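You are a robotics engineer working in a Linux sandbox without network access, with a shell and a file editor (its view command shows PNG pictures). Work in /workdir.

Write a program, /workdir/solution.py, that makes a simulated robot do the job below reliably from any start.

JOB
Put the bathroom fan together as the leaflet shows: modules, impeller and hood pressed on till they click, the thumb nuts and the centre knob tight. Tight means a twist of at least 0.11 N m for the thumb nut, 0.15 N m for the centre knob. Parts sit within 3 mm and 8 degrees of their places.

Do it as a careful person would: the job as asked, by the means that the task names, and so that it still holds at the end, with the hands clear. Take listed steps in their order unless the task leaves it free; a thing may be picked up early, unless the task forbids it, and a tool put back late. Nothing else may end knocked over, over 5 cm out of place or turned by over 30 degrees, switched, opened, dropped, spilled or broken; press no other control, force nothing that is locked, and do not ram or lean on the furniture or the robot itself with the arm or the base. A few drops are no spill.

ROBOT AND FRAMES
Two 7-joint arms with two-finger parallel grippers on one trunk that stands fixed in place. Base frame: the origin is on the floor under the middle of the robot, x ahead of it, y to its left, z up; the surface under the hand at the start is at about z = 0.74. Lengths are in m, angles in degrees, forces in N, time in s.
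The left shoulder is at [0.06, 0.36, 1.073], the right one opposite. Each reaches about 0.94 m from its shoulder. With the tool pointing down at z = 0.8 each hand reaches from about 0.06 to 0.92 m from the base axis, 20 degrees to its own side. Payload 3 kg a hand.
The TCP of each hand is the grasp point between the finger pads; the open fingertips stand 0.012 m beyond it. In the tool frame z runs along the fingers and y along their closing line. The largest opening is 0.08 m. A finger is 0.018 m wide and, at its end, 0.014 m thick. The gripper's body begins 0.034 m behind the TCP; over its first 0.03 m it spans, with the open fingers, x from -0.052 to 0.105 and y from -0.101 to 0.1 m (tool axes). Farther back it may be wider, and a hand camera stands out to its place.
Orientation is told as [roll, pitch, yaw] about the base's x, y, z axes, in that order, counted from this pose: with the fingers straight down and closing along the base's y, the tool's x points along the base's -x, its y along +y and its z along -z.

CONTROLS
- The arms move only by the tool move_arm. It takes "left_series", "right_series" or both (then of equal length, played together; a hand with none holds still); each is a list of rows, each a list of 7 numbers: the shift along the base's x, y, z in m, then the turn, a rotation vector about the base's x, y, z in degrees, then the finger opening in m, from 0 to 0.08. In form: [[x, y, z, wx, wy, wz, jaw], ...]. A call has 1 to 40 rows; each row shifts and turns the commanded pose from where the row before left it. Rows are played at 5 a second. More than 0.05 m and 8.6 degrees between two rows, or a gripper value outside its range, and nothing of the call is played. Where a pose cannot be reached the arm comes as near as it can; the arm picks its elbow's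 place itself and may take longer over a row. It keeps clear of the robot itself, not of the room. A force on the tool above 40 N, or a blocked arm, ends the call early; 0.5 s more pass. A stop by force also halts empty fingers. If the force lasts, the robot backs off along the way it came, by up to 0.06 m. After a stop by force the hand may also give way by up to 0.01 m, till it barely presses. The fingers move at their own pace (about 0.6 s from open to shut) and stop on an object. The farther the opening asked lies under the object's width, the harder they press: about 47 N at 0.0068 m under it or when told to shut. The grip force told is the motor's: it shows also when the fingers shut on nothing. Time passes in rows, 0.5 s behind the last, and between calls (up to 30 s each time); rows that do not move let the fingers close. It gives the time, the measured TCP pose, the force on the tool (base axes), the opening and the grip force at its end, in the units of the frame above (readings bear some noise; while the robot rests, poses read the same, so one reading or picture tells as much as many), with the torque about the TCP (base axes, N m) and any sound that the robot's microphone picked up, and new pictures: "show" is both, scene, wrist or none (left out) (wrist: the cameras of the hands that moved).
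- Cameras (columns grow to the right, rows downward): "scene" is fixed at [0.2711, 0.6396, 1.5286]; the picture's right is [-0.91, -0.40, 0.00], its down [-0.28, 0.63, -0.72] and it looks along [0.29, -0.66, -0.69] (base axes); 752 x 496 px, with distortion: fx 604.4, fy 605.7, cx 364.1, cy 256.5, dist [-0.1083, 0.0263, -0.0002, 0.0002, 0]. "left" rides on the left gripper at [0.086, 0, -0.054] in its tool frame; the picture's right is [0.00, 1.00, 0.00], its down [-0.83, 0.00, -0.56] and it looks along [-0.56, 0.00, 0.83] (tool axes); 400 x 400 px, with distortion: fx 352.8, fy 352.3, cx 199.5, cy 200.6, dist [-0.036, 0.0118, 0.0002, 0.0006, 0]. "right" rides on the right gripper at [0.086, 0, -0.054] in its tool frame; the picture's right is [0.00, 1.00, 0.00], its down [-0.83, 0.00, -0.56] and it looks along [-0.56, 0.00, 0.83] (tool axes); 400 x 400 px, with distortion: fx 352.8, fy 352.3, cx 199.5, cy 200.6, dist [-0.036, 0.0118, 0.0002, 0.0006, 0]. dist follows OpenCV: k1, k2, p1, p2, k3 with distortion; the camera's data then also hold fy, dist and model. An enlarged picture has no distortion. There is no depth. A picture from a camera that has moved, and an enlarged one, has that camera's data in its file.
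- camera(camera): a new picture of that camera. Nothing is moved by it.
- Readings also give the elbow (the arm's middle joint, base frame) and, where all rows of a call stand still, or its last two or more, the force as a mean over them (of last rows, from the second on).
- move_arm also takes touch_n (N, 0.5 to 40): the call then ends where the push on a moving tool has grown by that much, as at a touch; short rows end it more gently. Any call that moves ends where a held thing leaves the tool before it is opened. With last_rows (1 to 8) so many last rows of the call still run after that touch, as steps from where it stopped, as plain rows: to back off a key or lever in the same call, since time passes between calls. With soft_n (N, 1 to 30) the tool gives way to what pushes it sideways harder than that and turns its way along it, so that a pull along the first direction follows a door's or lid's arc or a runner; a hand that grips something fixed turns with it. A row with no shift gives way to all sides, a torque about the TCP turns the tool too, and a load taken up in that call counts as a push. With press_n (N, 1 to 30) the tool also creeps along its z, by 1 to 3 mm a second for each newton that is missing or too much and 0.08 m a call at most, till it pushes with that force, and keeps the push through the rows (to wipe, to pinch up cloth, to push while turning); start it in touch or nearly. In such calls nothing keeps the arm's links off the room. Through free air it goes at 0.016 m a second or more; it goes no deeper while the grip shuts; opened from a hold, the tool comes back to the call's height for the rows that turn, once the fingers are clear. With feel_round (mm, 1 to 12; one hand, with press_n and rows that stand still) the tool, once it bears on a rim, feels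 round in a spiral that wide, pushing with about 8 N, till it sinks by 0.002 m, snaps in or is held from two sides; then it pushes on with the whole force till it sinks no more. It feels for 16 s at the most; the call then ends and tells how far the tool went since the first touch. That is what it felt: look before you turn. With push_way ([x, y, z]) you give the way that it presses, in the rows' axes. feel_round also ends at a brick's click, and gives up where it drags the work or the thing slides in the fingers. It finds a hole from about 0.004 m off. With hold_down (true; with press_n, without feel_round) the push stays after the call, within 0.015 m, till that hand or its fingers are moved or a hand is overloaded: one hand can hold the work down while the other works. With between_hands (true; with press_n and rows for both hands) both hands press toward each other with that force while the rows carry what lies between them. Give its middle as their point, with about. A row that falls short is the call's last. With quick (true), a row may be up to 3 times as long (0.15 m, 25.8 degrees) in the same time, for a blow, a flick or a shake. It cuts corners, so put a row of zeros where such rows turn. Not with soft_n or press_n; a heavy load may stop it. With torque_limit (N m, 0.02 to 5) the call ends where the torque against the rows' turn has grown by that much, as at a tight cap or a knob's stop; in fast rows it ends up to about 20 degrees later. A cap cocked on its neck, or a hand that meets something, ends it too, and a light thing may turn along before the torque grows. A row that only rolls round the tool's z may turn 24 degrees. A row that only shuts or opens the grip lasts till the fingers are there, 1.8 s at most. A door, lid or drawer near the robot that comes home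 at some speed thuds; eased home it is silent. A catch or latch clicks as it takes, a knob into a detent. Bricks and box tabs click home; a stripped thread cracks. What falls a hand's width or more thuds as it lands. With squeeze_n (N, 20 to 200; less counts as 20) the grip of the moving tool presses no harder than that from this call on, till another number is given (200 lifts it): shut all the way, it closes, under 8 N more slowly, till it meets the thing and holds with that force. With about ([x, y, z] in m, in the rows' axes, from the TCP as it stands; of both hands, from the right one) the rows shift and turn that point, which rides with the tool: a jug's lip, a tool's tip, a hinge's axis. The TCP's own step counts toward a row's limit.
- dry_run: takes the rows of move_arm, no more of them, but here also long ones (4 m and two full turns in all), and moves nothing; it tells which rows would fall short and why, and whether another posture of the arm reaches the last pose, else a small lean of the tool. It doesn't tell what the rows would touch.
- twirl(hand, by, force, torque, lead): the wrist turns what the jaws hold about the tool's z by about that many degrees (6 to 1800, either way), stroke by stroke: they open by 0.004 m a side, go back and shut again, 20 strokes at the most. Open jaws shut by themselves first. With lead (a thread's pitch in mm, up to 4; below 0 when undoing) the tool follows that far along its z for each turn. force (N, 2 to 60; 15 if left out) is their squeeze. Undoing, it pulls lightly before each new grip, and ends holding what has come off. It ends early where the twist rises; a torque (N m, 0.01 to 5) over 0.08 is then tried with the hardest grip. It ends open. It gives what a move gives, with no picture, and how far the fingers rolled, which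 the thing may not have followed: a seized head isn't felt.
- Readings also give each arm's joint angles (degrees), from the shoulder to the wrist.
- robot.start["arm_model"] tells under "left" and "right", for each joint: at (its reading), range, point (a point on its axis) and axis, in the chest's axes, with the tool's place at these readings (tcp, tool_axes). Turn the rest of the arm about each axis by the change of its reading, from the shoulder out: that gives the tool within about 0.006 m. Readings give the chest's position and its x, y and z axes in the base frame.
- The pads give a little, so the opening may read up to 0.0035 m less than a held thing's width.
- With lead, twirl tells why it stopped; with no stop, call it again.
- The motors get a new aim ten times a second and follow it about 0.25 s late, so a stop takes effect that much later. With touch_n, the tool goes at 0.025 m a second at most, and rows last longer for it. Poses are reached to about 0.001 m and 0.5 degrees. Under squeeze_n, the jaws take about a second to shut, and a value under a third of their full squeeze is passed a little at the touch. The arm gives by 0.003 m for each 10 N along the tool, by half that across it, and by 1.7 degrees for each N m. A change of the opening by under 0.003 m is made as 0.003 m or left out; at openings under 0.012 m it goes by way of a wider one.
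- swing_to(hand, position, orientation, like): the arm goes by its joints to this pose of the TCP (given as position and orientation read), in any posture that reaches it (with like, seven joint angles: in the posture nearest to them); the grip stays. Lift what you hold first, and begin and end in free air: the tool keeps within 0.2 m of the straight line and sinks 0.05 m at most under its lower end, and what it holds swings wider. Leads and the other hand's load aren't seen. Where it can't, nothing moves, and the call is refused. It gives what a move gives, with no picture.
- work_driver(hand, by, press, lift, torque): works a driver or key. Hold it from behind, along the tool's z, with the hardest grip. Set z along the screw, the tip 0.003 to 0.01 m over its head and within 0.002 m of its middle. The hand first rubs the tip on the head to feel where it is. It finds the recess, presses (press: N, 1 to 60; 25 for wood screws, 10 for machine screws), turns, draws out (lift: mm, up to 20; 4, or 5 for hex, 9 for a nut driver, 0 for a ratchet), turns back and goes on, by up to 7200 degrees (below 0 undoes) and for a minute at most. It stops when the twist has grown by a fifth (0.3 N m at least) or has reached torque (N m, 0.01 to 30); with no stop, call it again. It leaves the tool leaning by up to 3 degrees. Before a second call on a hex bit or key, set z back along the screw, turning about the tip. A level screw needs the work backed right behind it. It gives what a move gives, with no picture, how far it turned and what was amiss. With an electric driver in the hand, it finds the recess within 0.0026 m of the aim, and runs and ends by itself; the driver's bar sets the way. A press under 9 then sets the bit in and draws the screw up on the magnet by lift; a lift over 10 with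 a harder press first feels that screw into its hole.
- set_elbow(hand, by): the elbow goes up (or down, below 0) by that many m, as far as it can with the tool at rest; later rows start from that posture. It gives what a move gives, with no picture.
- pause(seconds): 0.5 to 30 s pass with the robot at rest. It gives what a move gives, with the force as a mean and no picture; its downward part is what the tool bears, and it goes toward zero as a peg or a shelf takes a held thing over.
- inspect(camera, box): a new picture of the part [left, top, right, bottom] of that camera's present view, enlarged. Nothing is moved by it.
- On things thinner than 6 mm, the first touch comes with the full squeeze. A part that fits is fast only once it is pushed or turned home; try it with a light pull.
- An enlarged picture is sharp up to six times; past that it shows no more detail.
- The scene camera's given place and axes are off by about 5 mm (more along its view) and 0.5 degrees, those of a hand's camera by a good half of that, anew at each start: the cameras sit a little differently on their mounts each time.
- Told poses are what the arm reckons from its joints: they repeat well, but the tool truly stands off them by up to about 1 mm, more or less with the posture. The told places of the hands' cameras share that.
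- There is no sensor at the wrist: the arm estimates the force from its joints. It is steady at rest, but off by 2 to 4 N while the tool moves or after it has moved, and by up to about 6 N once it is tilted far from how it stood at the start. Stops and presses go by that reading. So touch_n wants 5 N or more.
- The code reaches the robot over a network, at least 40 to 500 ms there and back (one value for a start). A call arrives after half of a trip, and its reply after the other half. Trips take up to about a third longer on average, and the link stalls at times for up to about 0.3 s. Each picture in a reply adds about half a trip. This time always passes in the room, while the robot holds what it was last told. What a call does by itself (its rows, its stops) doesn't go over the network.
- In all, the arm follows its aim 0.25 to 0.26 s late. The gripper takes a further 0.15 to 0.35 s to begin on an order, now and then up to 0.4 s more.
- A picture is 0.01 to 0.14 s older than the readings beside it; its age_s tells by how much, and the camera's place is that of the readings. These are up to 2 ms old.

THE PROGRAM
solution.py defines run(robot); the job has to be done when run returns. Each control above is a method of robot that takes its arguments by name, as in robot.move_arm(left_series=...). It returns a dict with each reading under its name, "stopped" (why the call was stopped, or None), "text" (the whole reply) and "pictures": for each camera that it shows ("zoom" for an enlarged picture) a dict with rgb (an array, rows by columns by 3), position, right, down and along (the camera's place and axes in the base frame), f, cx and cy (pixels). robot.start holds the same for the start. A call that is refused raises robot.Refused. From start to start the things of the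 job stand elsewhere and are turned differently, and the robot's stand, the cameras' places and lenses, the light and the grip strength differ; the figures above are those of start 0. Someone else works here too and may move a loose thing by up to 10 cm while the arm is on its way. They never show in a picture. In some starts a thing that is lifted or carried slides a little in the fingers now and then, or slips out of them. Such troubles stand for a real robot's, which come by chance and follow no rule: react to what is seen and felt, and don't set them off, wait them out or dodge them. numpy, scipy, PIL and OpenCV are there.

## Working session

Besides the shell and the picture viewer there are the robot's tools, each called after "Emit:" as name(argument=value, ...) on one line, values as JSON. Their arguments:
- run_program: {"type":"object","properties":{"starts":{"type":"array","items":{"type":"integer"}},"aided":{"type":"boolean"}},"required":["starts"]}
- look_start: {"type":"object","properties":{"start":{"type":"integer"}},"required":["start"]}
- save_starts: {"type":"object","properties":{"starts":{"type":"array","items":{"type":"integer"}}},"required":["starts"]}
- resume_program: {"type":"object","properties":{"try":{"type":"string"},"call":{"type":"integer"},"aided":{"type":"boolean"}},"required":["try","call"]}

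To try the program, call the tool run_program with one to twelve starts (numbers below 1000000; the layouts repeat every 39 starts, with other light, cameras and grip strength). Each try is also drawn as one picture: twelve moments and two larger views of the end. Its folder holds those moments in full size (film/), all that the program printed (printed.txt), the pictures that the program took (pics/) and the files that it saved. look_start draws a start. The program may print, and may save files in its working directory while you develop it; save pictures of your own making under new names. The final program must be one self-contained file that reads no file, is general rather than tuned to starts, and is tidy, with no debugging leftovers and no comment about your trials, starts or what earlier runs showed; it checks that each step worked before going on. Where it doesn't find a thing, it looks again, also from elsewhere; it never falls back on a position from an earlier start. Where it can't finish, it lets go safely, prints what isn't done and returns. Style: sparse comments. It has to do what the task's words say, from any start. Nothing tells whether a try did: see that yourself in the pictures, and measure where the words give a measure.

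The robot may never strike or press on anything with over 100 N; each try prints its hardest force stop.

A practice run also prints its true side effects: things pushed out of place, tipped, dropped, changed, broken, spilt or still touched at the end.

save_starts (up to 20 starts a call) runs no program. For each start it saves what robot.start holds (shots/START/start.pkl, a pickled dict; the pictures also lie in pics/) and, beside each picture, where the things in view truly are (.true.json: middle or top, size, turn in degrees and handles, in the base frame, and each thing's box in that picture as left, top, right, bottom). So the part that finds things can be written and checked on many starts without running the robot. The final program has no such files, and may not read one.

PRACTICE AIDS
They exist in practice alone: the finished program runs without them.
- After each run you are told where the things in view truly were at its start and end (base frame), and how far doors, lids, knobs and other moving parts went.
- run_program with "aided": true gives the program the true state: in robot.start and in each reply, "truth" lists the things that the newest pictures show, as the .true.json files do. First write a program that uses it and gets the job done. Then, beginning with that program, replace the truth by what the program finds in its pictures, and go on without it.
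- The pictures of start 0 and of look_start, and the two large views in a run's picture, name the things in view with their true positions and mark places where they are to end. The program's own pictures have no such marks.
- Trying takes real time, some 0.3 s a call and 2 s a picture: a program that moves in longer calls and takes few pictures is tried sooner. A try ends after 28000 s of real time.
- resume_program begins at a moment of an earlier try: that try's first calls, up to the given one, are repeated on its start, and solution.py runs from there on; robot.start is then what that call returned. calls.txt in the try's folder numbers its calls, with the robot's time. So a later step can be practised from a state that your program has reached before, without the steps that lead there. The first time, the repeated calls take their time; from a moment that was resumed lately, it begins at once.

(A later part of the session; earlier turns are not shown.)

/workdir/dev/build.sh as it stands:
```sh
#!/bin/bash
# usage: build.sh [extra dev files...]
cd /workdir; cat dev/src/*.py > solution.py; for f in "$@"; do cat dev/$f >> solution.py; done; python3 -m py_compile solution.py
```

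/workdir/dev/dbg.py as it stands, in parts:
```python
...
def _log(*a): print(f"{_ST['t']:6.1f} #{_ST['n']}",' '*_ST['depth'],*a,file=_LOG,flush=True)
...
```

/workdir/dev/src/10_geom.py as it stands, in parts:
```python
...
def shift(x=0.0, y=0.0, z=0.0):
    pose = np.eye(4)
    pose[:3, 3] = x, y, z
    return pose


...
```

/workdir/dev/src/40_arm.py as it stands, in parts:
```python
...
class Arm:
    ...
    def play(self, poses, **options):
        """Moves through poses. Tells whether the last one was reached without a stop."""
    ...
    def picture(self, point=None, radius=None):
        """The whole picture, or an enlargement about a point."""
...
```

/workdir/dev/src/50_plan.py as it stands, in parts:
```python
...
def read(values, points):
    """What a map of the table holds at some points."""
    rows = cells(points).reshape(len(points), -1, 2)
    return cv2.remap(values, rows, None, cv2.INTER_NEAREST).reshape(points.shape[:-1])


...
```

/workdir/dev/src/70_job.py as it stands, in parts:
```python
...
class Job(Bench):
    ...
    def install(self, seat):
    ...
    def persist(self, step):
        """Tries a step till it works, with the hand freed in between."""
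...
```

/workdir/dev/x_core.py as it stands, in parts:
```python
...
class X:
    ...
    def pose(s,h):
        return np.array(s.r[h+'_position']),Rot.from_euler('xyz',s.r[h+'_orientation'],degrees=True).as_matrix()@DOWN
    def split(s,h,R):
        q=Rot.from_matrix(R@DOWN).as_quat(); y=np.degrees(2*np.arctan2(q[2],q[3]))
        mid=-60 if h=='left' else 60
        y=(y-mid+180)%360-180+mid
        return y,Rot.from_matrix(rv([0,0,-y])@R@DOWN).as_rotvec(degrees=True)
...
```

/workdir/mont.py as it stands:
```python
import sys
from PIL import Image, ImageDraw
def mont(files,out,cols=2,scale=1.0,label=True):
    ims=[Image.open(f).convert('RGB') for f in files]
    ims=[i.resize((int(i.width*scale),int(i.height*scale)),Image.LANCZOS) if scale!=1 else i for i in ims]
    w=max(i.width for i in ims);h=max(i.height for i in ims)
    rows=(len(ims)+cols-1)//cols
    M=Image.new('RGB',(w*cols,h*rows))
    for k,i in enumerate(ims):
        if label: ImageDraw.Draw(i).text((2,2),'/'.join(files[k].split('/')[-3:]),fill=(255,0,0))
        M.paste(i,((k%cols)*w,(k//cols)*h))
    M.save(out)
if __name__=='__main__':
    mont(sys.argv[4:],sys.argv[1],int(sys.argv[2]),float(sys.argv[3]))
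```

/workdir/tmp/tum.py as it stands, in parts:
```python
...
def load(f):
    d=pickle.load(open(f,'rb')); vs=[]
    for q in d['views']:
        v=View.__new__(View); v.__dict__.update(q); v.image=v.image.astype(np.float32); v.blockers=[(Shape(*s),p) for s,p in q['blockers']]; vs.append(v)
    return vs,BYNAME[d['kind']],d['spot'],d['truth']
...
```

View /workdir/tmp/m.png

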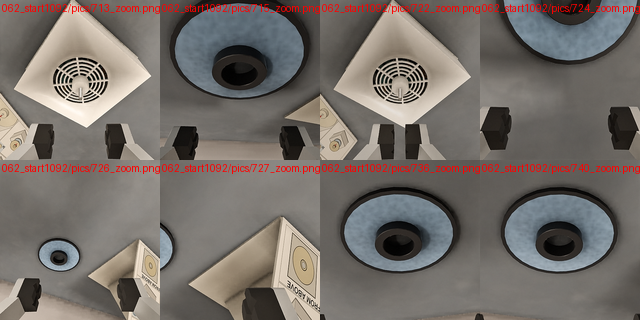

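```bash
cd /workdir; n=$(grep -n "install ======== humidity" runs/060_start1045/log.txt | head -1 | cut -d: -f1); sed -n "${n},+75p" runs/060_start1045/log.txt | cut -c1-190; cat dev/dbg.py | head -120
```

```text
1212.0 #348  install ======== humidity module
1212.0 #348   ferry humidity module [510.9 123.5  11. ] y-150 l90
1212.0 #348    take_hold humidity module l[495.4 150.7  19.5] y-60 t33 cost 105
1218.7 #350     see humidity module 0.98/60 [511.1 122.2  11. ] y-150 l90 err[ 1.  -0.3 -0. ] tilt90
1224.3 #352    take_hold True hold [-22.    0.   23.9] gap 35.1 J[-29  47  46 148  10 -24 -69]
1224.3 #352    put_down l[507.9 192.1  31.5] y-105 t57
1228.5 #354     see_load humidity module 1.00/26 [509.9 202.1  16.8] y165 l0 err[ 0.8  1.2 -0.2] tilt0
1228.5 #354     see_load True ERR module prior[ 0.6 -0.  -0.2] raw[-0.7 -0.2 -0.5] used[-0.4 -0.2  0.3] hold [-22.    0.1  23.9] gap 35.1
1231.8 #355     feel True off[-0.1 -0.3] z 31.2 part -0.3 F[ 0.4  2.  -1.6] gap 35.1
1235.2 #359    see humidity module 1.00/40 [510.  200.8  -0. ] y165 l0 err[ 0.   0.8 -0. ] tilt0
1235.2 #359   take_hold humidity module l[510.  200.8  33. ] y-15 t0 cost 2
1240.4 #361    see humidity module 1.00/60 [510.2 200.   -0. ] y165 l0 err[ 0.2 -0.  -0. ] tilt0
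1245.5 #363   take_hold True hold [ 0.3  0.1 33.4] gap 21.3 J[ 36  25 -14 139  20  17 -10]
1245.5 #363   insert l[592.9  75.1  38.4] y-89 t0
1249.3 #365     see back plate 0.85/106 [651.   23.9   0. ] y91 l0 err[1.  0.9 0.5] tilt0
1249.3 #365    locate True J[ 30  33  -2 115   2  33 -61]
1249.3 #366    see_load humidity module 0.95/61 [593.   76.7  34.3] y92 l0 err[0.  0.7 0.3] tilt0
1249.3 #366    see_load True ERR module prior[-0.1 -1.1  0.4] raw[ 0.1 -1.  -3.9] used[-0.  -1.   0.5] hold [ 0.2  0.2 33.4] gap 21.3
1254.5 #368    feel True off[ 0.8 -0.2] z 47.3 part 13.9 F[-0.2  0.8  0.5] gap 21.3
1256.4 #370     see back plate 0.96/106 [650.6  28.1   0. ] y90 l0 err[0.6 0.1 0.5] tilt0
1256.4 #370    locate True J[ 30  33  -1 115   1  33 -62]
1256.4 #371    see_load humidity module 0.85/61 [591.9  77.1  34.3] y91 l0 err[ 0.  -0.   0.3] tilt0
1256.4 #371    see_load True ERR module prior[ 0.1 -0.6  0.4] raw[ 0.1 -0.5 -4. ] used[ 0.1 -0.6  0.3] hold [ 0.2  0.2 33.3] gap 21.3
1261.3 #373    feel True off[-0.1  0.2] z 46.9 part 13.6 F[0.1 1.8 1.9] gap 21.3
1263.2 #375     see back plate 0.92/99 [650.2  28.9   0. ] y90 l0 err[0.2 0.9 0.5] tilt0
1263.2 #375    locate True J[ 28  32  -1 115   1  33 -63]
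1263.2 #376    see_load humidity module 0.84/61 [593.4  83.3  34.8] y90 l0 err[ 0.5  0.3 -0.2] tilt0
1263.2 #376    see_load True ERR module prior[ 0.5  0.3 -0.1] raw[ 0.7  0.3 -4.5] used[ 0.5  0.2 -0.1] hold [ 0.2  0.1 33.3] gap 21.3
1268.4 #378    feel True off[0.6 0.4] z 47.4 part 14.1 F[-0.2  1.1  1.2] gap 21.3
1270.3 #380     see back plate 0.95/101 [650.2  29.1   0. ] y90 l0 err[0.2 1.1 0.5] tilt0
1270.3 #380    locate True J[ 28  32   0 115   0  32 -63]
1270.3 #381    see_load humidity module 0.76/62 [592.5  81.9  33.9] y90 l0 err[ 0.6  0.9 -0.1] tilt0
1270.3 #381    see_load True ERR module prior[ 0.1  0.3 -0. ] raw[ 0.1  0.4 -7.4] used[ 0.1  0.4 -0. ] hold [ 0.2  0.2 33.3] gap 21.3
1275.4 #383    feel True off[ 0.2 -0.7] z 46.6 part 13.3 F[0.8 0.4 0.7] gap 21.3
1277.2 #385     see back plate 0.88/103 [650.5  28.4   0. ] y90 l0 err[0.5 0.4 0.5] tilt0
1277.2 #385    locate True J[ 28  32   0 116   0  32 -63]
1277.2 #386    see_load humidity module 0.87/62 [594.5  84.8  35.3] y90 l0 err[0.5 0.8 0.3] tilt0
1277.2 #386    see_load True ERR module prior[-0.5 -0.   0.4] raw[-0.3 -0.1 -3.9] used[-0.5 -0.1  0.4] hold [ 0.2  0.2 33.3] gap 21.3
1282.4 #388    feel True off[-0.  -0.3] z 46.8 part 13.5 F[ 0.4  1.  -1. ] gap 21.3
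1284.3 #390     see back plate 0.93/103 [651.   29.3   0. ] y89 l0 err[-0.   0.3  0.5] tilt0
1284.3 #390    locate True J[ 28  32   0 115  -1  33 -62]
1284.3 #391    see_load humidity module 0.90/62 [591.9  82.4  34.5] y90 l0 err[-0.   0.3  0.5] tilt0
1284.3 #391    see_load True ERR module prior[0.  0.  0.7] raw[-0.1  0.  -3.7] used[-0.1  0.   0.6] hold [ 0.2  0.1 33.3] gap 21.3
1289.3 #393    feel True off[0.7 0.2] z 47.2 part 13.9 F[0.1 1.3 1.1] gap 21.3
1291.2 #395     see back plate 0.99/98 [650.3  30.2   0. ] y90 l0 err[0.3 1.2 0.5] tilt0
1291.2 #395    locate True J[ 27  33   0 115  -1  33 -63]
1291.2 #396    see_load humidity module 0.81/62 [595.1  83.4  34.2] y89 l0 err[0.1 0.3 0.2] tilt0
1291.2 #396    see_load True ERR module prior[ 0.8 -0.1  0.3] raw[ 0.8 -0.  -7.1] used[ 0.8 -0.1  0.3] hold [ 0.2  0.  33.3] gap 21.3
1296.2 #398    feel True off[-0.2  0.2] z 46.8 part 13.5 F[-0.4  0.3  0.1] gap 21.3
1298.0 #400     see back plate 0.92/102 [650.5  30.5   0. ] y89 l0 err[0.5 0.5 0.5] tilt0
1298.0 #400    locate True J[ 27  32   1 116  -1  32 -62]
1298.0 #401    see_load humidity module 0.89/62 [592.2  84.7  34.5] y90 l0 err[ 0.3 -0.4  0.5] tilt0
1298.0 #401    see_load True ERR module prior[ 0.6 -0.2  0.7] raw[ 0.6 -0.2 -6.7] used[ 0.6 -0.2  0.7] hold [ 0.2  0.1 33.3] gap 21.3
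1303.2 #403    feel True off[ 0.6 -0.2] z 47.5 part 14.2 F[0.7 0.4 0.4] gap 21.3
1305.0 #405     see back plate 0.86/103 [650.6  30.6   0. ] y89 l0 err[0.6 0.6 0.5] tilt0
1305.0 #405    locate True J[ 26  32   1 115  -2  32 -62]
1305.0 #406    see_load humidity module 0.87/62 [595.   87.3  34. ] y89 l0 err[-0.   0.3 -0. ] tilt0
1305.0 #406    see_load True ERR module prior[ 0.1 -0.7  0.1] raw[ 0.  -0.5 -7.2] used[ 0.1 -0.6  0.1] hold [ 0.2  0.1 33.3] gap 21.3
1310.1 #408    feel True off[ 0.3 -0.3] z 47.2 part 13.9 F[ 0.1  0.2 -0.2] gap 21.3
1312.0 #410     see back plate 0.88/103 [650.5  30.5   0. ] y89 l0 err[0.5 0.5 0.5] tilt0
1312.0 #410    locate True J[ 26  32   1 116  -2  32 -62]
1312.0 #411    see_load humidity module 0.89/62 [592.3  83.6  34. ] y89 l0 err[ 0.3  0.5 -0. ] tilt0
1312.0 #411    see_load True ERR module prior[-0.2 -0.2  0.2] raw[-0.2 -0.2 -7.2] used[-0.2 -0.1  0.1] hold [ 0.1  0.2 33.3] gap 21.3
1317.2 #413    feel True off[-0.1 -0.2] z 46.1 part 12.8 F[0.8 0.7 0.8] gap 21.3
1319.0 #415     see back plate 0.94/100 [649.8  30.1   0. ] y90 l0 err[0.8 1.1 0.5] tilt0
1319.0 #415    locate True J[ 26  33   2 115  -2  33 -62]
1319.0 #416    see_load humidity module 0.84/62 [595.5  83.2  35.2] y89 l0 err[0.5 0.2 0.2] tilt0
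1319.0 #416    see_load True ERR module prior[ 0.9 -0.4  0.2] raw[ 0.8 -0.3 -7. ] used[ 0.8 -0.3  0.3] hold [ 0.1  0.2 33.3] gap 21.3
1324.1 #418    feel True off[0.3 0.1] z 46.0 part 12.7 F[ 0.8  0.7 -1.2] gap 21.3
1325.9 #420     see back plate 0.85/106 [651.   28.8   0. ] y90 l0 err[-0.   0.8  0.5] tilt0
1325.9 #420    locate True J[ 26  32   2 116  -2  32 -62]
1325.9 #421    see_load humidity module 0.90/62 [592.2  86.2  34.9] y89 l0 err[ 0.1  0.1 -0.1] tilt0
1325.9 #421    see_load True ERR module prior[0.6 0.3 0.1] raw[ 0.7  0.2 -7.4] used[0.6 0.2 0. ] hold [ 0.1  0.2 33.3] gap 21.3
1331.1 #423    feel True off[-0.1  0.2] z 47.0 part 13.7 F[-0.5  1.8  1.2] gap 21.3
1331.1 #423    !! insert the humidity module does not go on
1331.1 #423   !! install the humidity module does not go on


# ======================================== DEV ONLY
import functools, traceback, pickle, time
np.set_printoptions(suppress=True,precision=1,linewidth=200)
_LOG=open('log.txt','w'); _ST=dict(t=0,truth=[],n=0,depth=0,pic=0,full=None)
def _log(*a): print(f"{_ST['t']:6.1f} #{_ST['n']}",' '*_ST['depth'],*a,file=_LOG,flush=True)
def _fmt(p): return f"{np.round(p[:3,3],1)} y{heading(p[:3,0]):.0f} l{lean(p):.0f}"
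def _hand(a,p): return f"{a.side[0]}{np.round(p[:3,3],1)} y{a.yaw(p):.0f} t{lean(p@DOWN):.0f}"
def _true(kind,pose):
    c=[t for t in _ST['truth'] if t['name'].replace('fan ','')==kind.name]
    if not c or kind is LEAFLET: return ''
    m=place(pose,kind.shape.middle*Z); t=min(c,key=lambda t:norm(np.array(t['centre'])*1000-TABLE-m)); q=np.array(t['centre'])*1000-TABLE
    if kind is MOTOR: q=q-14*spoke(t['yaw']+90)
    if 'module' in kind.name: m=place(pose,(0,0,18))
    return f"err{np.round(m-q,1)} tilt{t['tilt']}"
class _Robot:
    def __init__(s,r): s.r=r; s.start=r.start; s.Refused=r.Refused
    def __getattr__(s,n):
        def f(**k):
            r=getattr(s.r,n)(**k); _ST['n']+=1; _ST['t']=r.get('clock',_ST['t'])
            if r.get('pictures'): _ST['pic']+=1
            _ST['r']=r
            if r.get('truth'): _ST['truth']=r['truth']
            x=[l[:130] for l in r['text'].split('\n') if n=='move_arm' and not l.startswith(('left_','right_','chest','clock','stops so far')) and 'allow a turn' not in l and 'as much as was asked' not in l]
            if x: _log('  >',x)
            return r
        return f
_fit=fit
def fit(views,kind,pose,*a,**k):
    f=_fit(views,kind,pose,*a,**k); _ST['last']=(views,kind,f); _ST.setdefault('fits',[]).append((views,kind,f)); return f
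_tumble=tumble
def tumble(views,kind,spot,relief):
    t0=time.process_time(); f=_tumble(views,kind,spot,relief); _ST['fits']=[]
    _log('tumble',len(views),kind.name,spot,f"{f.support:.2f}/{f.seen}",_fmt(f.pose),_true(kind,f.pose),f"{time.process_time()-t0:.0f}s"); _draw('tumble%d'%len(views),views,kind,f)
    pickle.dump(dict(kind=kind.name,spot=spot,truth=_ST['truth'],views=[{**v.__dict__,'image':v.image.round().astype(np.uint8),'blockers':[(s.solids,p) for s,p in v.blockers]} for v in views]),open(f"tumble_{_ST['n']}.pkl",'wb'))
    return f
def _draw(tag,views,kind,f):
    ims=[]
    for view in views:
        im=view.image.clip(0,255).astype(np.uint8); ims.append(im)
        for u in visible(view,kind,f.pose)[1]: cv2.circle(im,tuple((u*16).astype(int)),12,(255,0,0),-1,cv2.LINE_AA,4)
        cv2.putText(im,f"{_ST['n']} {tag} {f.support:.2f}/{f.seen}",(3,14),0,.5,(255,255,0),1)
    cv2.imwrite(f"x_{_ST['n']:04d}_{tag}_{kind.name.split()[-1]}.jpg",np.hstack(ims)[...,::-1])
def _wrap(cls,name,pre=None,post=None,fits=False):
    g=getattr(cls,name)
    def f(s,*a,**k):
        if pre and (m:=str(pre(s,*a,**k))): _log(name,m)
        _ST['depth']+=1
        if fits: _ST['fits']=[]
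        try: r=g(s,*a,**k)
        except Trouble as e: _log('!!',name,e); raise
        finally:
            _ST['depth']-=1
            if fits and _ST['fits']:
                v,kd,ft=max(_ST['fits'],key=lambda q:q[2].support) if name in('identify','see_load') else _ST['fits'][-1]
                _log(name,kd.name,f"{ft.support:.2f}/{ft.seen}",_fmt(ft.pose),_true(kd,ft.pose)); _draw(name,v,kd,ft); _ST['fits']=[]
        if post: _log(name,post(s,r,*a,**k))
        return r
    setattr(cls,name,f)
_wrap(Bench,'see',fits=True); _wrap(Bench,'identify',fits=True); _wrap(Bench,'find_leaflet',fits=True)
def _tf(a,kind,pose):
    c=[t for t in _ST['truth'] if t['name'].replace('fan ','')==kind.name]
    if not c: return ''
    m=place(pose,kind.shape.middle*Z); t=min(c,key=lambda t:norm(np.array(t['centre'])*1000-TABLE-m)); q=np.array(t['centre'])*1000-TABLE
    if kind is MOTOR: q=q-14*spoke(t['yaw']+90)
    return np.round((m-q-_ST.get('perr',0)*np.array([1,1,0]))@a.level_frame[:3,:3],1)
def _pre_load(s,*a): _ST['prior']=s.arm.load.pose; return ''
_wrap(Bench,'see_load',_pre_load,fits=True,post=lambda s,r,*a:f"{r} ERR {s.arm.load.kind.name.split()[-1]} prior{_tf(s.arm,s.arm.load.kind,_ST['prior'])} raw{_tf(s.arm,s.arm.load.kind,_ST['last'][2].pose)} used{_tf(s.arm,s.arm.load.kind,s.arm.load.pose)} hold {s.arm.hold[:3,3]} gap {s.arm.gap:.1f}")
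_wrap(Bench,'take_hold',lambda s,p:f"{p.thing.kind.name} {_hand(p.arm,p.grasp)} cost {p.cost:.0f}",lambda s,r,p:f"{r} hold {s.arm.hold[:3,3]} gap {s.arm.gap:.1f} J{s.arm.joints.round().astype(int)}" if r else r,True)
def _perr(s,r,*a):
    o=next((h for h in s.all_of(HOOD) if h.mounted),s.plate); c=[t for t in _ST['truth'] if o.kind.name in t['name']]
    if c: _ST['perr']=o.pose[:3,3]-(np.array(c[0]['centre'])*1000-TABLE)
    return f"{r} J{s.arm.joints.round().astype(int)}"
_wrap(Job,'locate',post=_perr)
_wrap(Bench,'calibrate',post=lambda s,r,p:f"{s.arm.side} {s.arm.mount[:3,3]} {rotvec(s.arm.mount).round(2).tolist()} {_fmt(p.pose)} {_true(PLATE,p.pose)}")
_wrap(Bench,'examine',post=lambda s,r,*a:r and _fmt(r.pose)); _wrap(Bench,'put_down',lambda s,g:_hand(s.arm,g@inv(s.arm.hold))); _wrap(Bench,'seek',lambda s,t:t.kind.name); _wrap(Bench,'ferry',lambda s,t,*a:t.kind.name+' '+_fmt(t.pose)); _wrap(Bench,'rummage',lambda s,k:k.name); _wrap(Bench,'scan',lambda s,k:_hand(s.arm,s.arm.pose))
_wrap(Job,'install',lambda s,t:_save(s,t)); _wrap(Job,'slide',lambda s,t:t); _wrap(Job,'recover',lambda s:'RECOVER'); _wrap(Job,'sits',fits=True,post=lambda s,r,*a:r); _wrap(Job,'start_over',lambda s,t:'OVER')
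_wrap(Job,'insert',lambda s,t,sp:_hand(s.arm,s.goal(t)@sp@inv(s.arm.hold)))
_wrap(Arm,'feel',post=lambda s,r,*a:f"{r} off{(s.pose-a[0])[:2,3]} z {s.at[2]:.1f} part {s.load.pose[2,3] if s.load else 0:.1f} F{s.force} gap {s.gap:.1f}")
_wrap(Job,'press',post=lambda s,r,f,rest:f"z {s.arm.at[2]:.1f} part {s.arm.load.pose[2,3] if s.arm.load else 0:.1f} F{s.arm.force-rest} gap {s.arm.gap:.1f} {s.arm.clicked}")
_wrap(Arm,'twirl',post=lambda s,r,*a:f"{a} {r} {s.at} y{s.yaw(s.pose):.0f} {s.stop if not r[1] else ''} gap {s.gap:.1f}")
def _rel(job,seat):
    a=job.arm; a.picture(a.at,30)
    P=[t for t in _ST['truth'] if 'plate' in t['name'] or ('hood' in t['name'] and seat.kind is KNOB)]; N=[t for t in _ST['truth'] if t['name']==seat.kind.name]
    if not P or not N: return ''
    N=min(N,key=lambda t:norm(np.array(t['centre'])*1000-TABLE-a.at)); return f"fan {P[0]['yaw']} rel {wrap(N['yaw']-P[0]['yaw']):.0f} z {N['centre'][2]}"
_wrap(Job,'tighten',_rel,lambda s,r,t:_rel(s,t)+f" twist {r:.2f} {s.arm.clicked}")
_wrap(Arm,'unwind',lambda s:f"J{s.joints}",lambda s,r:f"J{s.joints} {s.stop}")
def _save(job,seat):
    st=dict(things=[(t.kind.name,t.pose,t.mounted) for t in job.things],arms=[(a.mount,a.aim,a.jaw) for a in job.arms],arm=job.arms.index(job.arm),
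      seats=[(t.done,job.things.index(t.part) if t.part in job.things else None) for t in job.seats],inland=cv2.resize(job.inland,None,fx=.2,fy=.2).astype(np.uint8))
    pickle.dump(st,open(f"state_{_ST['n']}.pkl",'wb')); return '======== '+seat.kind.name
def _load(job,st):
    K={k.name:k for k in KINDS}; job.things=[Thing(K[n],p,m) for n,p,m in st['things']]; job.arm=job.arms[st['arm']]
    for a,(m,aim,jaw) in zip(job.arms,st['arms']): a.mount,a.aim,a.jaw=m,aim,jaw
    for t,(d,p) in zip(job.seats,st['seats']): t.done,t.part=d,(None if p is None else job.things[p])
    job.inland=cv2.resize(st['inland'],None,fx=5,fy=5).astype(np.float32)
_run=run
def run(robot):
    try: _run(_Robot(robot))
    except Exception as e: _log(traceback.format_exc()); print('CRASH',repr(e))
    finally: _log('pictures',_ST['pic'],'cpu',time.process_time())
```

```bash
cd /workdir; grep -l "does not go on" runs/0[5-6]*/printed.txt | while read f; do echo $f $(grep "does not go on" $f | sort | uniq -c); done; cat dev/resume.sh; cat dev/t29.py dev/t30.py
```

```text
runs/051_start129/printed.txt 4 the hood does not go on
runs/053_start1026/printed.txt 1 the centre knob does not go on
runs/057_start1043/printed.txt 1 the rubber bush does not go on
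runs/060_start1045/printed.txt 1 the humidity module does not go on
runs/060_start1060/printed.txt 1 the impeller does not go on
runs/062_start1092/printed.txt 1 the humidity module does not go on
#!/bin/bash
# usage: resume.sh run call [extra files]  -> builds a solution that continues from the saved state
cd /workdir; r=$1; c=$2; shift 2; dev/build.sh dbg.py "$@"
python3 - <<P >> solution.py
import base64,zlib
b=base64.b64encode(zlib.compress(open('runs/$r/state_$c.pkl','rb').read())).decode()
print(f"""
import base64,zlib
def _survey(job):
    _load(job,pickle.loads(zlib.decompress(base64.b64decode('{b}')))); _ST['n']=$c
Job.survey=_survey
_inst=Job.install
Job.install=lambda s,t: None if t.done else _inst(s,t)
""")
P

def _assemble(s):
    s.persist(s.survey)
    seat=next(t for t in s.seats if not t.done)
    s.persist(lambda: s.install(seat))
Job.assemble=_assemble

_pl0=Arm.play
def _play(s,poses,**o):
    r=_pl0(s,poses,**o); _log('   play',len(poses),'cmd',poses[-1][:3,3],'at',s.at,'F',s.force,_ST['r']['text'].split('\n')[0][:400] if s.stop else ''); return r
Arm.play=_play
def _assemble(s):
    s.persist(s.survey)
    seat=next(t for t in s.seats if not t.done)
    s.persist(lambda: s.install(seat))
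Job.assemble=_assemble
```

```bash
cd /workdir; n=$(grep -n "does not go on" runs/060_start1045/log.txt | tail -1 | cut -d: -f1); sed -n "${n},+32p" runs/060_start1045/log.txt | cut -c1-190; python3 mont.py tmp/m.png 3 1.0 runs/060_start1045/x_0365_see_plate.jpg runs/060_start1045/x_0366_see_load_module.jpg runs/060_start1045/x_0371_see_load_module.jpg $(ls runs/060_start1045/x_04[3-6]*see_load_module.jpg | head -1) $(ls runs/060_start1045/x_04[3-6]*see_plate.jpg | tail -2)
```

```text
1331.1 #423   !! install the humidity module does not go on
1331.1 #423  recover RECOVER
1332.3 #424   put_down l[550.  209.7  33.3] y-60 t0
1335.0 #426    see_load humidity module 0.95/64 [549.7 210.6  16.7] y120 l1 err[ 0.9  0.4 -0.3] tilt0
1335.0 #426    see_load True ERR module prior[ 1.3  0.4 -0.5] raw[ 0.7  0.9 -4.5] used[ 0.9  0.6 -0.3] hold [ 0.1  0.2 33.3] gap 21.3
1338.4 #427    feel True off[-0.1 -0.2] z 33.5 part 0.2 F[0.3 1.9 0.6] gap 21.3
1342.4 #430   seek humidity module
1345.3 #431    rummage humidity module
1345.3 #433     tumble 1 humidity module [594.4  82.2  31. ] 0.29/92 [589.8  97.9  18.4] y133 l58 err[  43.1 -127.2    9.8] tilt0 4s
1345.3 #434     tumble 1 humidity module [552. 208.  18.] 1.00/60 [551.1 208.8  -0.4] y-60 l5 err[ 1.3  0.2 -0.5] tilt0 3s
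1345.3 #435     tumble 1 humidity module [568. 180.  18.] 0.68/60 [556.2 202.9  -4.6] y-59 l14 err[ 4.3 -3.9 -5.1] tilt0 3s
1345.3 #436     tumble 1 humidity module [588. 100.  32.] 0.32/115 [588.4 103.3  26.8] y136 l65 err[  38.7 -123.    16.4] tilt0 4s
1345.3 #437     tumble 1 humidity module [630.  58.  22.] 0.32/59 [595.1  80.2   5.9] y111 l62 err[  61.9 -130.1   -3.5] tilt0 4s
1345.3 #438     tumble 1 humidity module [390. 244.  18.] 0.27/70 [391.8 249.7  -1.5] y66 l37 err[-167.9   38.9   -5. ] tilt0 3s
1345.3 #439     tumble 1 humidity module [436. -76.  18.] 0.59/58 [440.7 -71.4  13.2] y100 l93 err[-126.1 -284.1   -5.6] tilt0 2s
1345.3 #440     tumble 1 humidity module [434. -28.  18.] 0.40/85 [427.8 -14.4   4.6] y82 l48 err[-123.4 -237.6   -1.4] tilt0 3s
1345.3 #441     tumble 1 humidity module [546. 244.  18.] 0.57/120 [536.9 233.4   7.2] y120 l59 err[-4.4 10.  -1.7] tilt0 3s
1345.3 #442     tumble 1 humidity module [370. 276.  18.] 0.27/110 [406.4 266.6  16.5] y-59 l82 err[-160.4   56.1    1. ] tilt0 3s
1345.3 #443     tumble 1 humidity module [422.   8.  18.] 0.50/74 [433.6   2.7  21.8] y89 l90 err[-133.4 -207.1    3.8] tilt0 2s
1396.8 #449      tumble 3 humidity module [550.3 210.2  17.5] 0.88/200 [549.7 210.8   0.2] y120 l0 err[0.7 0.8 0.2] tilt0 11s
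1396.8 #449     examine [549.7 210.8   0. ] y120 l0
1396.8 #449  install ======== humidity module
1396.8 #449   take_hold humidity module l[549.7 210.8  33. ] y-60 t0 cost 1
1411.9 #451    see humidity module 1.00/60 [549.6 210.5  -0. ] y120 l0 err[ 0.6  0.5 -0. ] tilt0
1417.0 #453   take_hold True hold [-0.2  0.1 32.6] gap 21.3 J[ 20  28  -2 133   4  20 -46]
1417.0 #453   insert l[594.4  82.4  37.6] y-91 t0
1419.7 #455     see back plate 0.93/98 [651.   28.9   0. ] y90 l0 err[0.  0.9 0.5] tilt0
1419.7 #455    locate True J[ 24  33   3 115  -3  32 -61]
1419.7 #456    see_load humidity module 0.89/63 [594.5  82.3  33.3] y90 l0 err[0.5 0.3 0.3] tilt0
1419.7 #456    see_load True ERR module prior[-0.2  0.4  0.8] raw[ 0.4  0.4 -3.7] used[-0.2  0.5  0.8] hold [-0.3  0.1 32.6] gap 21.3
1425.2 #458    feel True off[ 0.6 -0.6] z 44.2 part 11.6 F[-0.3  0.2  0.8] gap 21.3
1430.3 #463       > ['heard: snap']
1430.3 #463    press z 38.8 part 6.2 F[ 1.6 -1.5 15.7] gap 21.3 True
```

View /workdir/tmp/m.png

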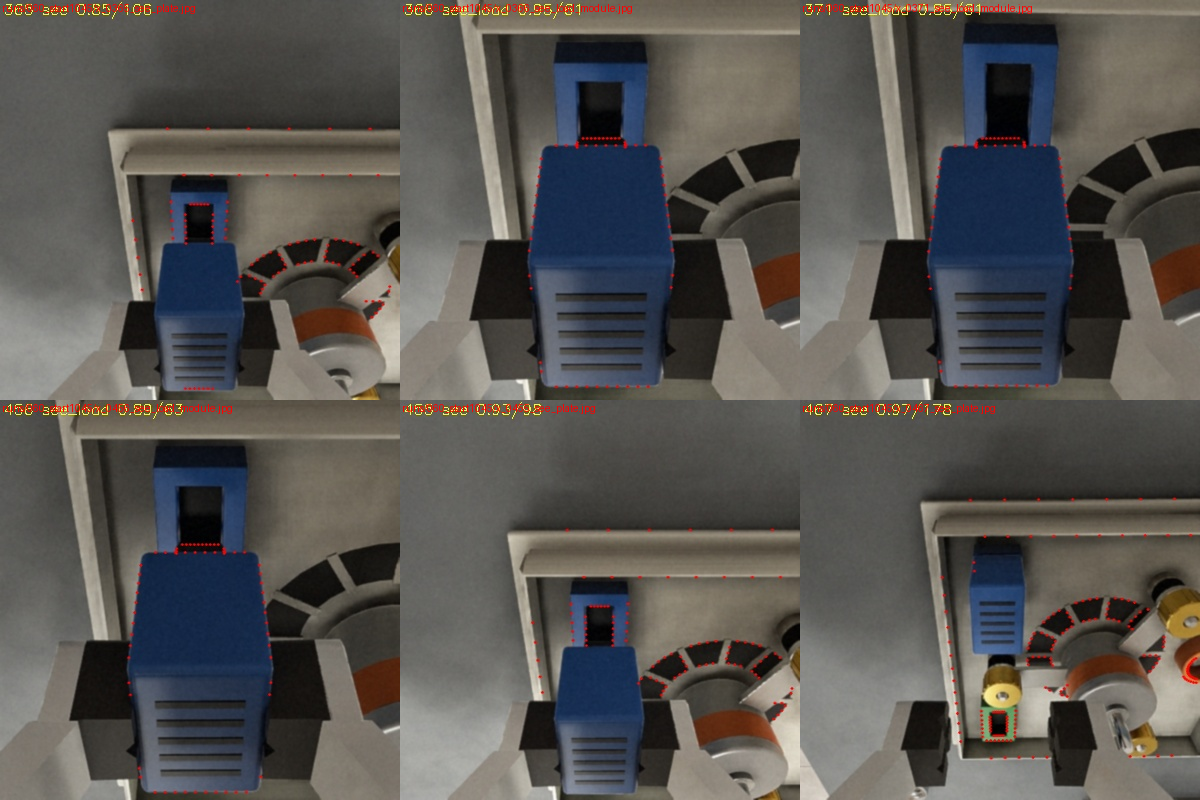

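```bash
cd /workdir; cat > tmp/feelst.py <<'E'
import re,glob,collections,numpy as np
D=collections.defaultdict(list)
for f in sorted(glob.glob('runs/0[4-6]*/log.txt')):
    L=open(f).read().split('\n'); kind=None; inins=False; k=0
    for i,l in enumerate(L):
        m=re.search(r'install ======== (.*)',l)
        if m: kind=m[1]; inins=False
        if re.search(r'#\d+ +insert ',l): inins=True; k=0
        if 'put_down' in l: inins=False
        m=re.search(r'feel (\w+) off\S.*? part (\S+) F\[(.*?)\]',l)
        if m and inins:
            nxt=[x for x in L[i+1:i+4] if '>' not in x.split()[2:3]]
            ok=bool(nxt) and ' press ' in nxt[0]
            D[kind.split()[-1]].append((ok,float(m[2]),k,f.split('/')[1])); k+=1
for k,v in D.items():
    a=np.array([x[1] for x in v if x[0]]); b=np.array([x[1] for x in v if not x[0]])
    print(k,'in',len(a),np.percentile(a,[0,5,25,50,75,95,100]).round(1),'| miss',len(b),np.percentile(b,[0,5,25,50,75,95,100]).round(1) if len(b) else '')
v=D['module']
print(sorted(x[1] for x in v if x[0])); print([(x[1],x[2],x[3]) for x in v if not x[0]])
E
python3 tmp/feelst.py
```

```text
bush in 217 [ 9.4  9.5  9.8  9.9 10.1 10.3 11.2] | miss 201 [18.4 35.8 36.2 36.7 37.  37.3 44.9]
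motor in 68 [6.6 7.7 7.9 8.1 8.2 8.5 8.7] | miss 1 [8.2 8.2 8.2 8.2 8.2 8.2 8.2]
nut in 200 [26.8 27.4 27.6 27.7 27.8 28.1 29.2] | miss 38 [35.5 35.7 36.1 36.4 36.9 37.1 37.2]
module in 131 [ 9.5 10.7 11.1 11.5 11.7 12.1 12.4] | miss 53 [11.3 12.5 13.4 13.9 14.3 15.  15.2]
capacitor in 66 [3.6 3.7 3.9 4.  4.2 4.4 5.2] | miss 1 [7.2 7.2 7.2 7.2 7.2 7.2 7.2]
impeller in 59 [47.9 48.9 49.2 49.3 49.5 49.7 50.4] | miss 51 [64.3 65.4 65.8 66.  66.1 66.4 66.6]
hood in 63 [3.8 4.9 5.2 5.3 5.5 7.4 9.4] | miss 142 [10.3 20.4 25.1 38.  39.  40.  41.1]
mat in 57 [81.6 81.9 82.1 82.2 82.4 82.6 82.6] | miss 0 
disc in 57 [ 99.8  99.8 100.  100.2 100.3 100.4 100.5] | miss 11 [124.6 124.6 125.1 125.4 126.  126.1 126.1]
knob in 52 [121.8 121.8 121.9 122.1 122.2 122.3 122.4] | miss 48 [125.  125.2 125.6 126.  126.1 126.4 126.6]
[9.5, 10.4, 10.4, 10.4, 10.5, 10.7, 10.7, 10.7, 10.7, 10.7, 10.8, 10.9, 10.9, 10.9, 10.9, 10.9, 10.9, 11.0, 11.0, 11.0, 11.0, 11.0, 11.0, 11.0, 11.0, 11.1, 11.1, 11.1, 11.1, 11.1, 11.1, 11.1, 11.1, 11.2, 11.2, 11.2, 11.2, 11.2, 11.2, 11.3, 11.3, 11.3, 11.3, 11.3, 11.3, 11.3, 11.3, 11.3, 11.3, 11.3, 11.3, 11.3, 11.3, 11.3, 11.4, 11.4, 11.4, 11.4, 11.4, 11.4, 11.4, 11.4, 11.4, 11.5, 11.5, 11.5, 11.5, 11.5, 11.5, 11.5, 11.5, 11.5, 11.5, 11.5, 11.5, 11.5, 11.5, 11.5, 11.6, 11.6, 11.6, 11.6, 11.6, 11.6, 11.6, 11.6, 11.6, 11.6, 11.6, 11.6, 11.6, 11.7, 11.7, 11.7, 11.7, 11.7, 11.7, 11.7, 11.7, 11.7, 11.7, 11.8, 11.8, 11.8, 11.8, 11.8, 11.8, 11.8, 11.8, 11.8, 11.9, 11.9, 11.9, 11.9, 11.9, 12.0, 12.0, 12.0, 12.0, 12.0, 12.0, 12.0, 12.1, 12.1, 12.1, 12.1, 12.2, 12.3, 12.3, 12.3, 12.4]
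[(14.2, 0, '042_start59'), (13.4, 0, '042_start71'), (14.5, 0, '042_start77'), (12.0, 1, '042_start77'), (15.0, 2, '042_start77'), (11.3, 3, '042_start77'), (15.1, 4, '042_start77'), (12.3, 5, '042_start77'), (15.2, 6, '042_start77'), (15.0, 7, '042_start77'), (15.2, 8, '042_start77'), (15.0, 9, '042_start77'), (15.0, 10, '042_start77'), (15.0, 11, '042_start77'), (14.1, 0, '047_start124'), (14.3, 0, '047_start128'), (13.8, 1, '047_start128'), (14.3, 2, '047_start128'), (13.7, 0, '047_start143'), (13.4, 0, '047_start144'), (13.4, 0, '047_start155'), (13.8, 0, '051_start120'), (15.0, 0, '051_start126'), (12.9, 1, '051_start126'), (14.3, 2, '051_start126'), (14.4, 3, '051_start126'), (14.3, 0, '052_start174'), (13.6, 0, '052_start178'), (13.0, 0, '054_start1017'), (13.3, 0, '054_start1033'), (14.0, 0, '057_start1019'), (13.8, 0, '057_start1025'), (14.6, 1, '057_start1025'), (14.3, 2, '057_start1025'), (14.2, 0, '057_start1031'), (13.3, 1, '057_start1031'), (14.0, 2, '057_start1031'), (13.3, 3, '057_start1031'), (13.7, 0, '057_start1036'), (13.9, 0, '060_start1045'), (13.6, 1, '060_start1045'), (14.1, 2, '060_start1045'), (13.3, 3, '060_start1045'), (13.5, 4, '060_start1045'), (13.9, 5, '060_start1045'), (13.5, 6, '060_start1045'), (14.2, 7, '060_start1045'), (13.9, 8, '060_start1045'), (12.8, 9, '060_start1045'), (12.7, 10, '060_start1045'), (13.7, 11, '060_start1045'), (13.3, 0, '060_start1055'), (13.3, 0, '060_start1073')]
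```

```bash
cd /workdir; cat > dev/t31.py <<'E'

_feel0=Arm.feel
def _feel(s,goal,force=7.0):
    rest=s.force
    r=_feel0(s,goal,force)
    if s.load and s.load.kind.period==180 and force==7.0 and s.load.pose[2,3]>12.5:
        for i in range(6):
            s.play([shift(z=-1.2)@s.aim]); s.picture(s.at,40)
            T={t['name']:(t['centre'],t['yaw'],t['tilt']) for t in _ST['truth'] if 'plate' in t['name'] or 'humid' in t['name']}
            _log('   push',s.at,'part',round(s.load.pose[2,3],1),'F',s.force-rest,s.clicked,T)
            if s.clicked: break
    return r
Arm.feel=_feel
def _assemble(s):
    s.persist(s.survey)
    seat=next(t for t in s.seats if not t.done)
    s.persist(lambda: s.install(seat))
Job.assemble=_assemble
E
dev/resume.sh 060_start1045 348 t31.py
```

```text
(no output)
```

Emit:
resume_program(try="060_start1045", call=348, aided=true)

```text
start 1045: the program ran to its end; ended at 1273 s after 35 calls; force stops 0; side effects: none; picture: runs/063_start1045/film.png
truly, at the start (base frame, m): fan back plate middle [0.657, -0.032, 0.758], turned 95.0 degrees; rubber bush middle [0.522, -0.008, 0.745], turned 12.0 degrees; rubber bush middle [0.796, 0.038, 0.745], turned 66.0 degrees; rubber bush middle [0.634, 0.418, 0.745], turned 148.0 degrees; fan motor middle [0.662, 0.183, 0.769], turned -8.0 degrees; capacitor middle [0.865, 0.023, 0.757], turned -86.0 degrees; filter mat middle [0.794, -0.474, 0.748], turned -166.0 degrees; front disc middle [0.547, -0.282, 0.748], turned -120.0 degrees; thumb nut middle [0.559, 0.282, 0.746], turned -78.0 degrees; thumb nut middle [0.594, 0.327, 0.746], turned 118.0 degrees; thumb nut middle [0.496, 0.264, 0.746], turned 78.0 degrees; impeller middle [0.889, 0.27, 0.753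], turned 13.0 degrees; timer module middle [0.686, 0.311, 0.751], turned -98.0 degrees; humidity module middle [0.501, 0.138, 0.751], turned -150.0 degrees; fan hood middle [0.753, -0.244, 0.801], turned 89.0 degrees; centre knob middle [0.521, -0.108, 0.749], turned -82.0 degrees
truly, at the end (base frame, m): fan back plate middle [0.65, 0.023, 0.758], turned 91.0 degrees; rubber bush middle [0.678, -0.024, 0.755], turned 14.0 degrees; rubber bush middle [0.677, 0.071, 0.755], turned 56.0 degrees; rubber bush middle [0.595, 0.022, 0.755], turned 151.0 degrees; fan motor middle [0.657, 0.035, 0.777], turned -28.0 degrees; filter mat middle [0.794, -0.474, 0.748], turned -166.0 degrees; front disc middle [0.547, -0.282, 0.748], turned -120.0 degrees; thumb nut middle [0.679, -0.024, 0.769], turned -108.0 degrees; thumb nut middle [0.677, 0.071, 0.769], turned 84.0 degrees; thumb nut middle [0.595, 0.022, 0.769], turned 76.0 degrees; impeller middle [0.889, 0.27, 0.753], turned 13.0 degrees; timer module middle [0.686, 0.311, 0.751], turned -98.0 degrees; humidity module middle [0.592, 0.075, 0.764], turned 91.0 degrees; fan hood middle [0.753, -0.244, 0.801], turned 89.0 degrees; centre knob middle [0.521, -0.108, 0.749], turned -82.0 degrees
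not done: timer module, capacitor, impeller, hood, filter mat, front disc, centre knob
```

```bash
cd /workdir; cut -c1-260 runs/063_start1045/log.txt | tail -40
```

```text
   0.0 #348  install ======== humidity module
   0.0 #348   ferry humidity module [510.9 123.5  11. ] y-150 l90
   0.0 #348    take_hold humidity module l[495.4 150.7  19.5] y-60 t33 cost 105
1219.5 #350     see humidity module 1.00/60 [511.1 121.9  11. ] y-150 l90 err[ 1.1 -0.5 -0. ] tilt90
1225.2 #352    take_hold True hold [-22.   -0.1  24. ] gap 35.4 J[-29  47  46 148  10 -24 -69]
1225.2 #352    put_down l[507.9 192.2  31.5] y-105 t57
1229.4 #354     see_load humidity module 1.00/30 [510.  201.8  16. ] y165 l0 err[ 1.   0.7 -0. ] tilt1
1229.4 #354     see_load True ERR module prior[0.5 1.6 0.9] raw[-1.1  0.8 -0.2] used[-0.7  0.7 -0.6] hold [-21.7   0.   24.4] gap 35.4
1232.6 #355     feel True off[-0.7 -0.7] z 31.2 part -0.3 F[-0.1  1.6 -1.5] gap 35.4
1236.0 #359    see humidity module 1.00/40 [509.3 200.2  -0. ] y165 l0 err[ 0.3  1.2 -0. ] tilt0
1236.0 #359   take_hold humidity module l[509.3 200.2  33. ] y-15 t0 cost 2
1241.2 #361    see humidity module 1.00/60 [508.9 199.3  -0. ] y165 l0 err[-0.1  0.3 -0. ] tilt0
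1246.3 #363   take_hold True hold [ 0.3 -0.1 33.5] gap 21.3 J[ 36  25 -13 139  19  17  -8]
1246.3 #363   insert l[592.8  75.1  38.5] y-89 t0
1250.2 #365     see back plate 0.88/103 [650.8  23.8   0. ] y91 l0 err[0.8 0.8 0.5] tilt0
1250.2 #365    locate True J[ 29  33  -1 115   1  32 -61]
1250.2 #366    see_load humidity module 0.90/63 [592.9  76.1  34.3] y92 l1 err[-0.1  0.3  0.3] tilt0
1250.2 #366    see_load True ERR module prior[ 1.3 -1.   0.5] raw[ 0.4 -1.2 -3.7] used[ 0.8 -1.   0.4] hold [ 0.8 -0.1 33.7] gap 21.3
1255.6 #368    feel True off[ 0.1 -0.9] z 44.3 part 10.6 F[-0.2  0.6  1.5] gap 21.3
1260.7 #373       > ['heard: snap']
1260.7 #373    press z 39.5 part 5.8 F[ 1.4 -1.8 16.8] gap 21.3 True
1264.9 #377     see back plate 0.97/178 [650.9  23.5   0. ] y91 l0 err[0.9 0.5 0.5] tilt0
1264.9 #377    locate True J[ 28  29   0 116   0  35 -61]
1264.9 #378   sits humidity module 0.85/60 [592.7  75.3   5.9] y91 l0 err[ 0.6  0.3 -0.1] tilt1
1264.9 #378   sits True
1273.3 #381  pictures 10 cpu 2.168126449
```

```bash
cd /workdir; cat > solution.py <<'E'
def run(robot):
    r=robot.start
    print(r['left_position'],r['left_orientation'],r['left_wrist_force'],r['text'][:300])
    for i in range(9):
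        r=robot.move_arm(left_series=[[0,0,-0.0012 if i else 0,0,0,0,0]])
        p=robot.inspect(camera='left',box=[110,150,290,330])
        T={t['name'][-9:]:(t['centre'],t['yaw'],t['tilt']) for t in p['truth'] if 'plate' in t['name'] or 'humid' in t['name']}
        print(r['left_position'],r['left_wrist_force'],'snap' in r['text'],T)
        if 'snap' in r['text'] or r['stopped']: break
E
```

```text
(no output)
```

Emit:
resume_program(try="060_start1045", call=383, aided=true)

```text
start 1045: the program ran to its end; ended at 1289 s after 18 calls; force stops 0; side effects: wr sensor is still touched; picture: runs/064_start1045/film.png
truly, at the start (base frame, m): fan back plate middle [0.657, -0.032, 0.758], turned 95.0 degrees; rubber bush middle [0.522, -0.008, 0.745], turned 12.0 degrees; rubber bush middle [0.796, 0.038, 0.745], turned 66.0 degrees; rubber bush middle [0.634, 0.418, 0.745], turned 148.0 degrees; fan motor middle [0.662, 0.183, 0.769], turned -8.0 degrees; capacitor middle [0.865, 0.023, 0.757], turned -86.0 degrees; filter mat middle [0.794, -0.474, 0.748], turned -166.0 degrees; front disc middle [0.547, -0.282, 0.748], turned -120.0 degrees; thumb nut middle [0.559, 0.282, 0.746], turned -78.0 degrees; thumb nut middle [0.594, 0.327, 0.746], turned 118.0 degrees; thumb nut middle [0.496, 0.264, 0.746], turned 78.0 degrees; impeller middle [0.889, 0.27, 0.753], turned 13.0 degrees; timer module middle [0.686, 0.311, 0.751], turned -98.0 degrees; humidity module middle [0.501, 0.138, 0.751], turned -150.0 degrees; fan hood middle [0.753, -0.244, 0.801], turned 89.0 degrees; centre knob middle [0.521, -0.108, 0.749], turned -82.0 degrees
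truly, at the end (base frame, m): fan back plate middle [0.65, 0.027, 0.758], turned 90.0 degrees; rubber bush middle [0.677, -0.021, 0.755], turned 12.0 degrees; rubber bush middle [0.678, 0.075, 0.755], turned 54.0 degrees; rubber bush middle [0.595, 0.027, 0.755], turned 150.0 degrees; fan motor middle [0.657, 0.039, 0.777], turned -30.0 degrees; filter mat middle [0.794, -0.474, 0.748], turned -166.0 degrees; front disc middle [0.547, -0.282, 0.748], turned -120.0 degrees; thumb nut middle [0.677, -0.02, 0.769], turned -110.0 degrees; thumb nut middle [0.678, 0.075, 0.769], turned 82.0 degrees; thumb nut middle [0.595, 0.028, 0.769], turned 74.0 degrees; impeller middle [0.889, 0.27, 0.753], turned 13.0 degrees; humidity module middle [0.594, 0.081, 0.768], turned 89.0 degrees; fan hood middle [0.753, -0.244, 0.801], turned 89.0 degrees; centre knob middle [0.521, -0.108, 0.749], turned -82.0 degrees; fan leaflet middle [1.002, -0.081, 0.873], turned -90.0 degrees
[0.5937, 0.0803, 0.7864] [-0.2, 0.0, -90.9] [0.8, 0.4, 0.7] clock: 1275.4
left_position: [0.5937, 0.0803, 0.7864]
left_orientation: [-0.2, 0.0, -90.9]
left_wrist_force: [0.8, 0.4, 0.7]
left_wrist_torque: [-0.14, 0.08, 0.0]
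left_finger_gap: 0.0213
left_finger_force: 40.3
left_joint angles: [27.7, 35.3, 0.0, 114.4, 0.3, 30.5, -63.4]
left_elbow: [0.2811, 0.2441
[0.5937, 0.0803, 0.7865] [0.6, 0.4, 0.8] False {'ack plate': ([0.65, 0.028, 0.758], 90.0, 0), 'ty module': ([0.593, 0.081, 0.771], 89.0, 0)}
[0.5937, 0.0803, 0.7865] [0.3, 0.5, 1.6] False {'ack plate': ([0.65, 0.028, 0.758], 90.0, 0), 'ty module': ([0.593, 0.081, 0.771], 89.0, 0)}
[0.5937, 0.0802, 0.7855] [-0.6, 1.1, 4.1] False {'ack plate': ([0.65, 0.028, 0.758], 90.0, 0), 'ty module': ([0.593, 0.081, 0.77], 89.0, 0)}
[0.5937, 0.0802, 0.7853] [-1.2, 1.5, 5.9] False {'ack plate': ([0.65, 0.028, 0.758], 90.0, 0), 'ty module': ([0.594, 0.081, 0.77], 89.0, 0)}
[0.5938, 0.0801, 0.7848] [-2.2, 2.2, 7.1] False {'ack plate': ([0.65, 0.028, 0.758], 90.0, 0), 'ty module': ([0.594, 0.081, 0.769], 89.0, 0)}
[0.5938, 0.0801, 0.7848] [-2.5, 2.3, 8.3] False {'ack plate': ([0.65, 0.028, 0.758], 90.0, 0), 'ty module': ([0.594, 0.081, 0.769], 89.0, 0)}
[0.5938, 0.0801, 0.7846] [-0.7, 1.4, 9.1] False {'ack plate': ([0.65, 0.028, 0.758], 90.0, 0), 'ty module': ([0.594, 0.081, 0.769], 89.0, 0)}
[0.5938, 0.0801, 0.7834] [-3.0, 2.3, 10.7] False {'ack plate': ([0.65, 0.027, 0.758], 90.0, 0), 'ty module': ([0.594, 0.081, 0.768], 89.0, 0)}
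[0.5938, 0.0802, 0.7831] [-2.1, 2.1, 13.3] False {'ack plate': ([0.65, 0.027, 0.758], 90.0, 0), 'ty module': ([0.594, 0.081, 0.768], 89.0, 0)}
```

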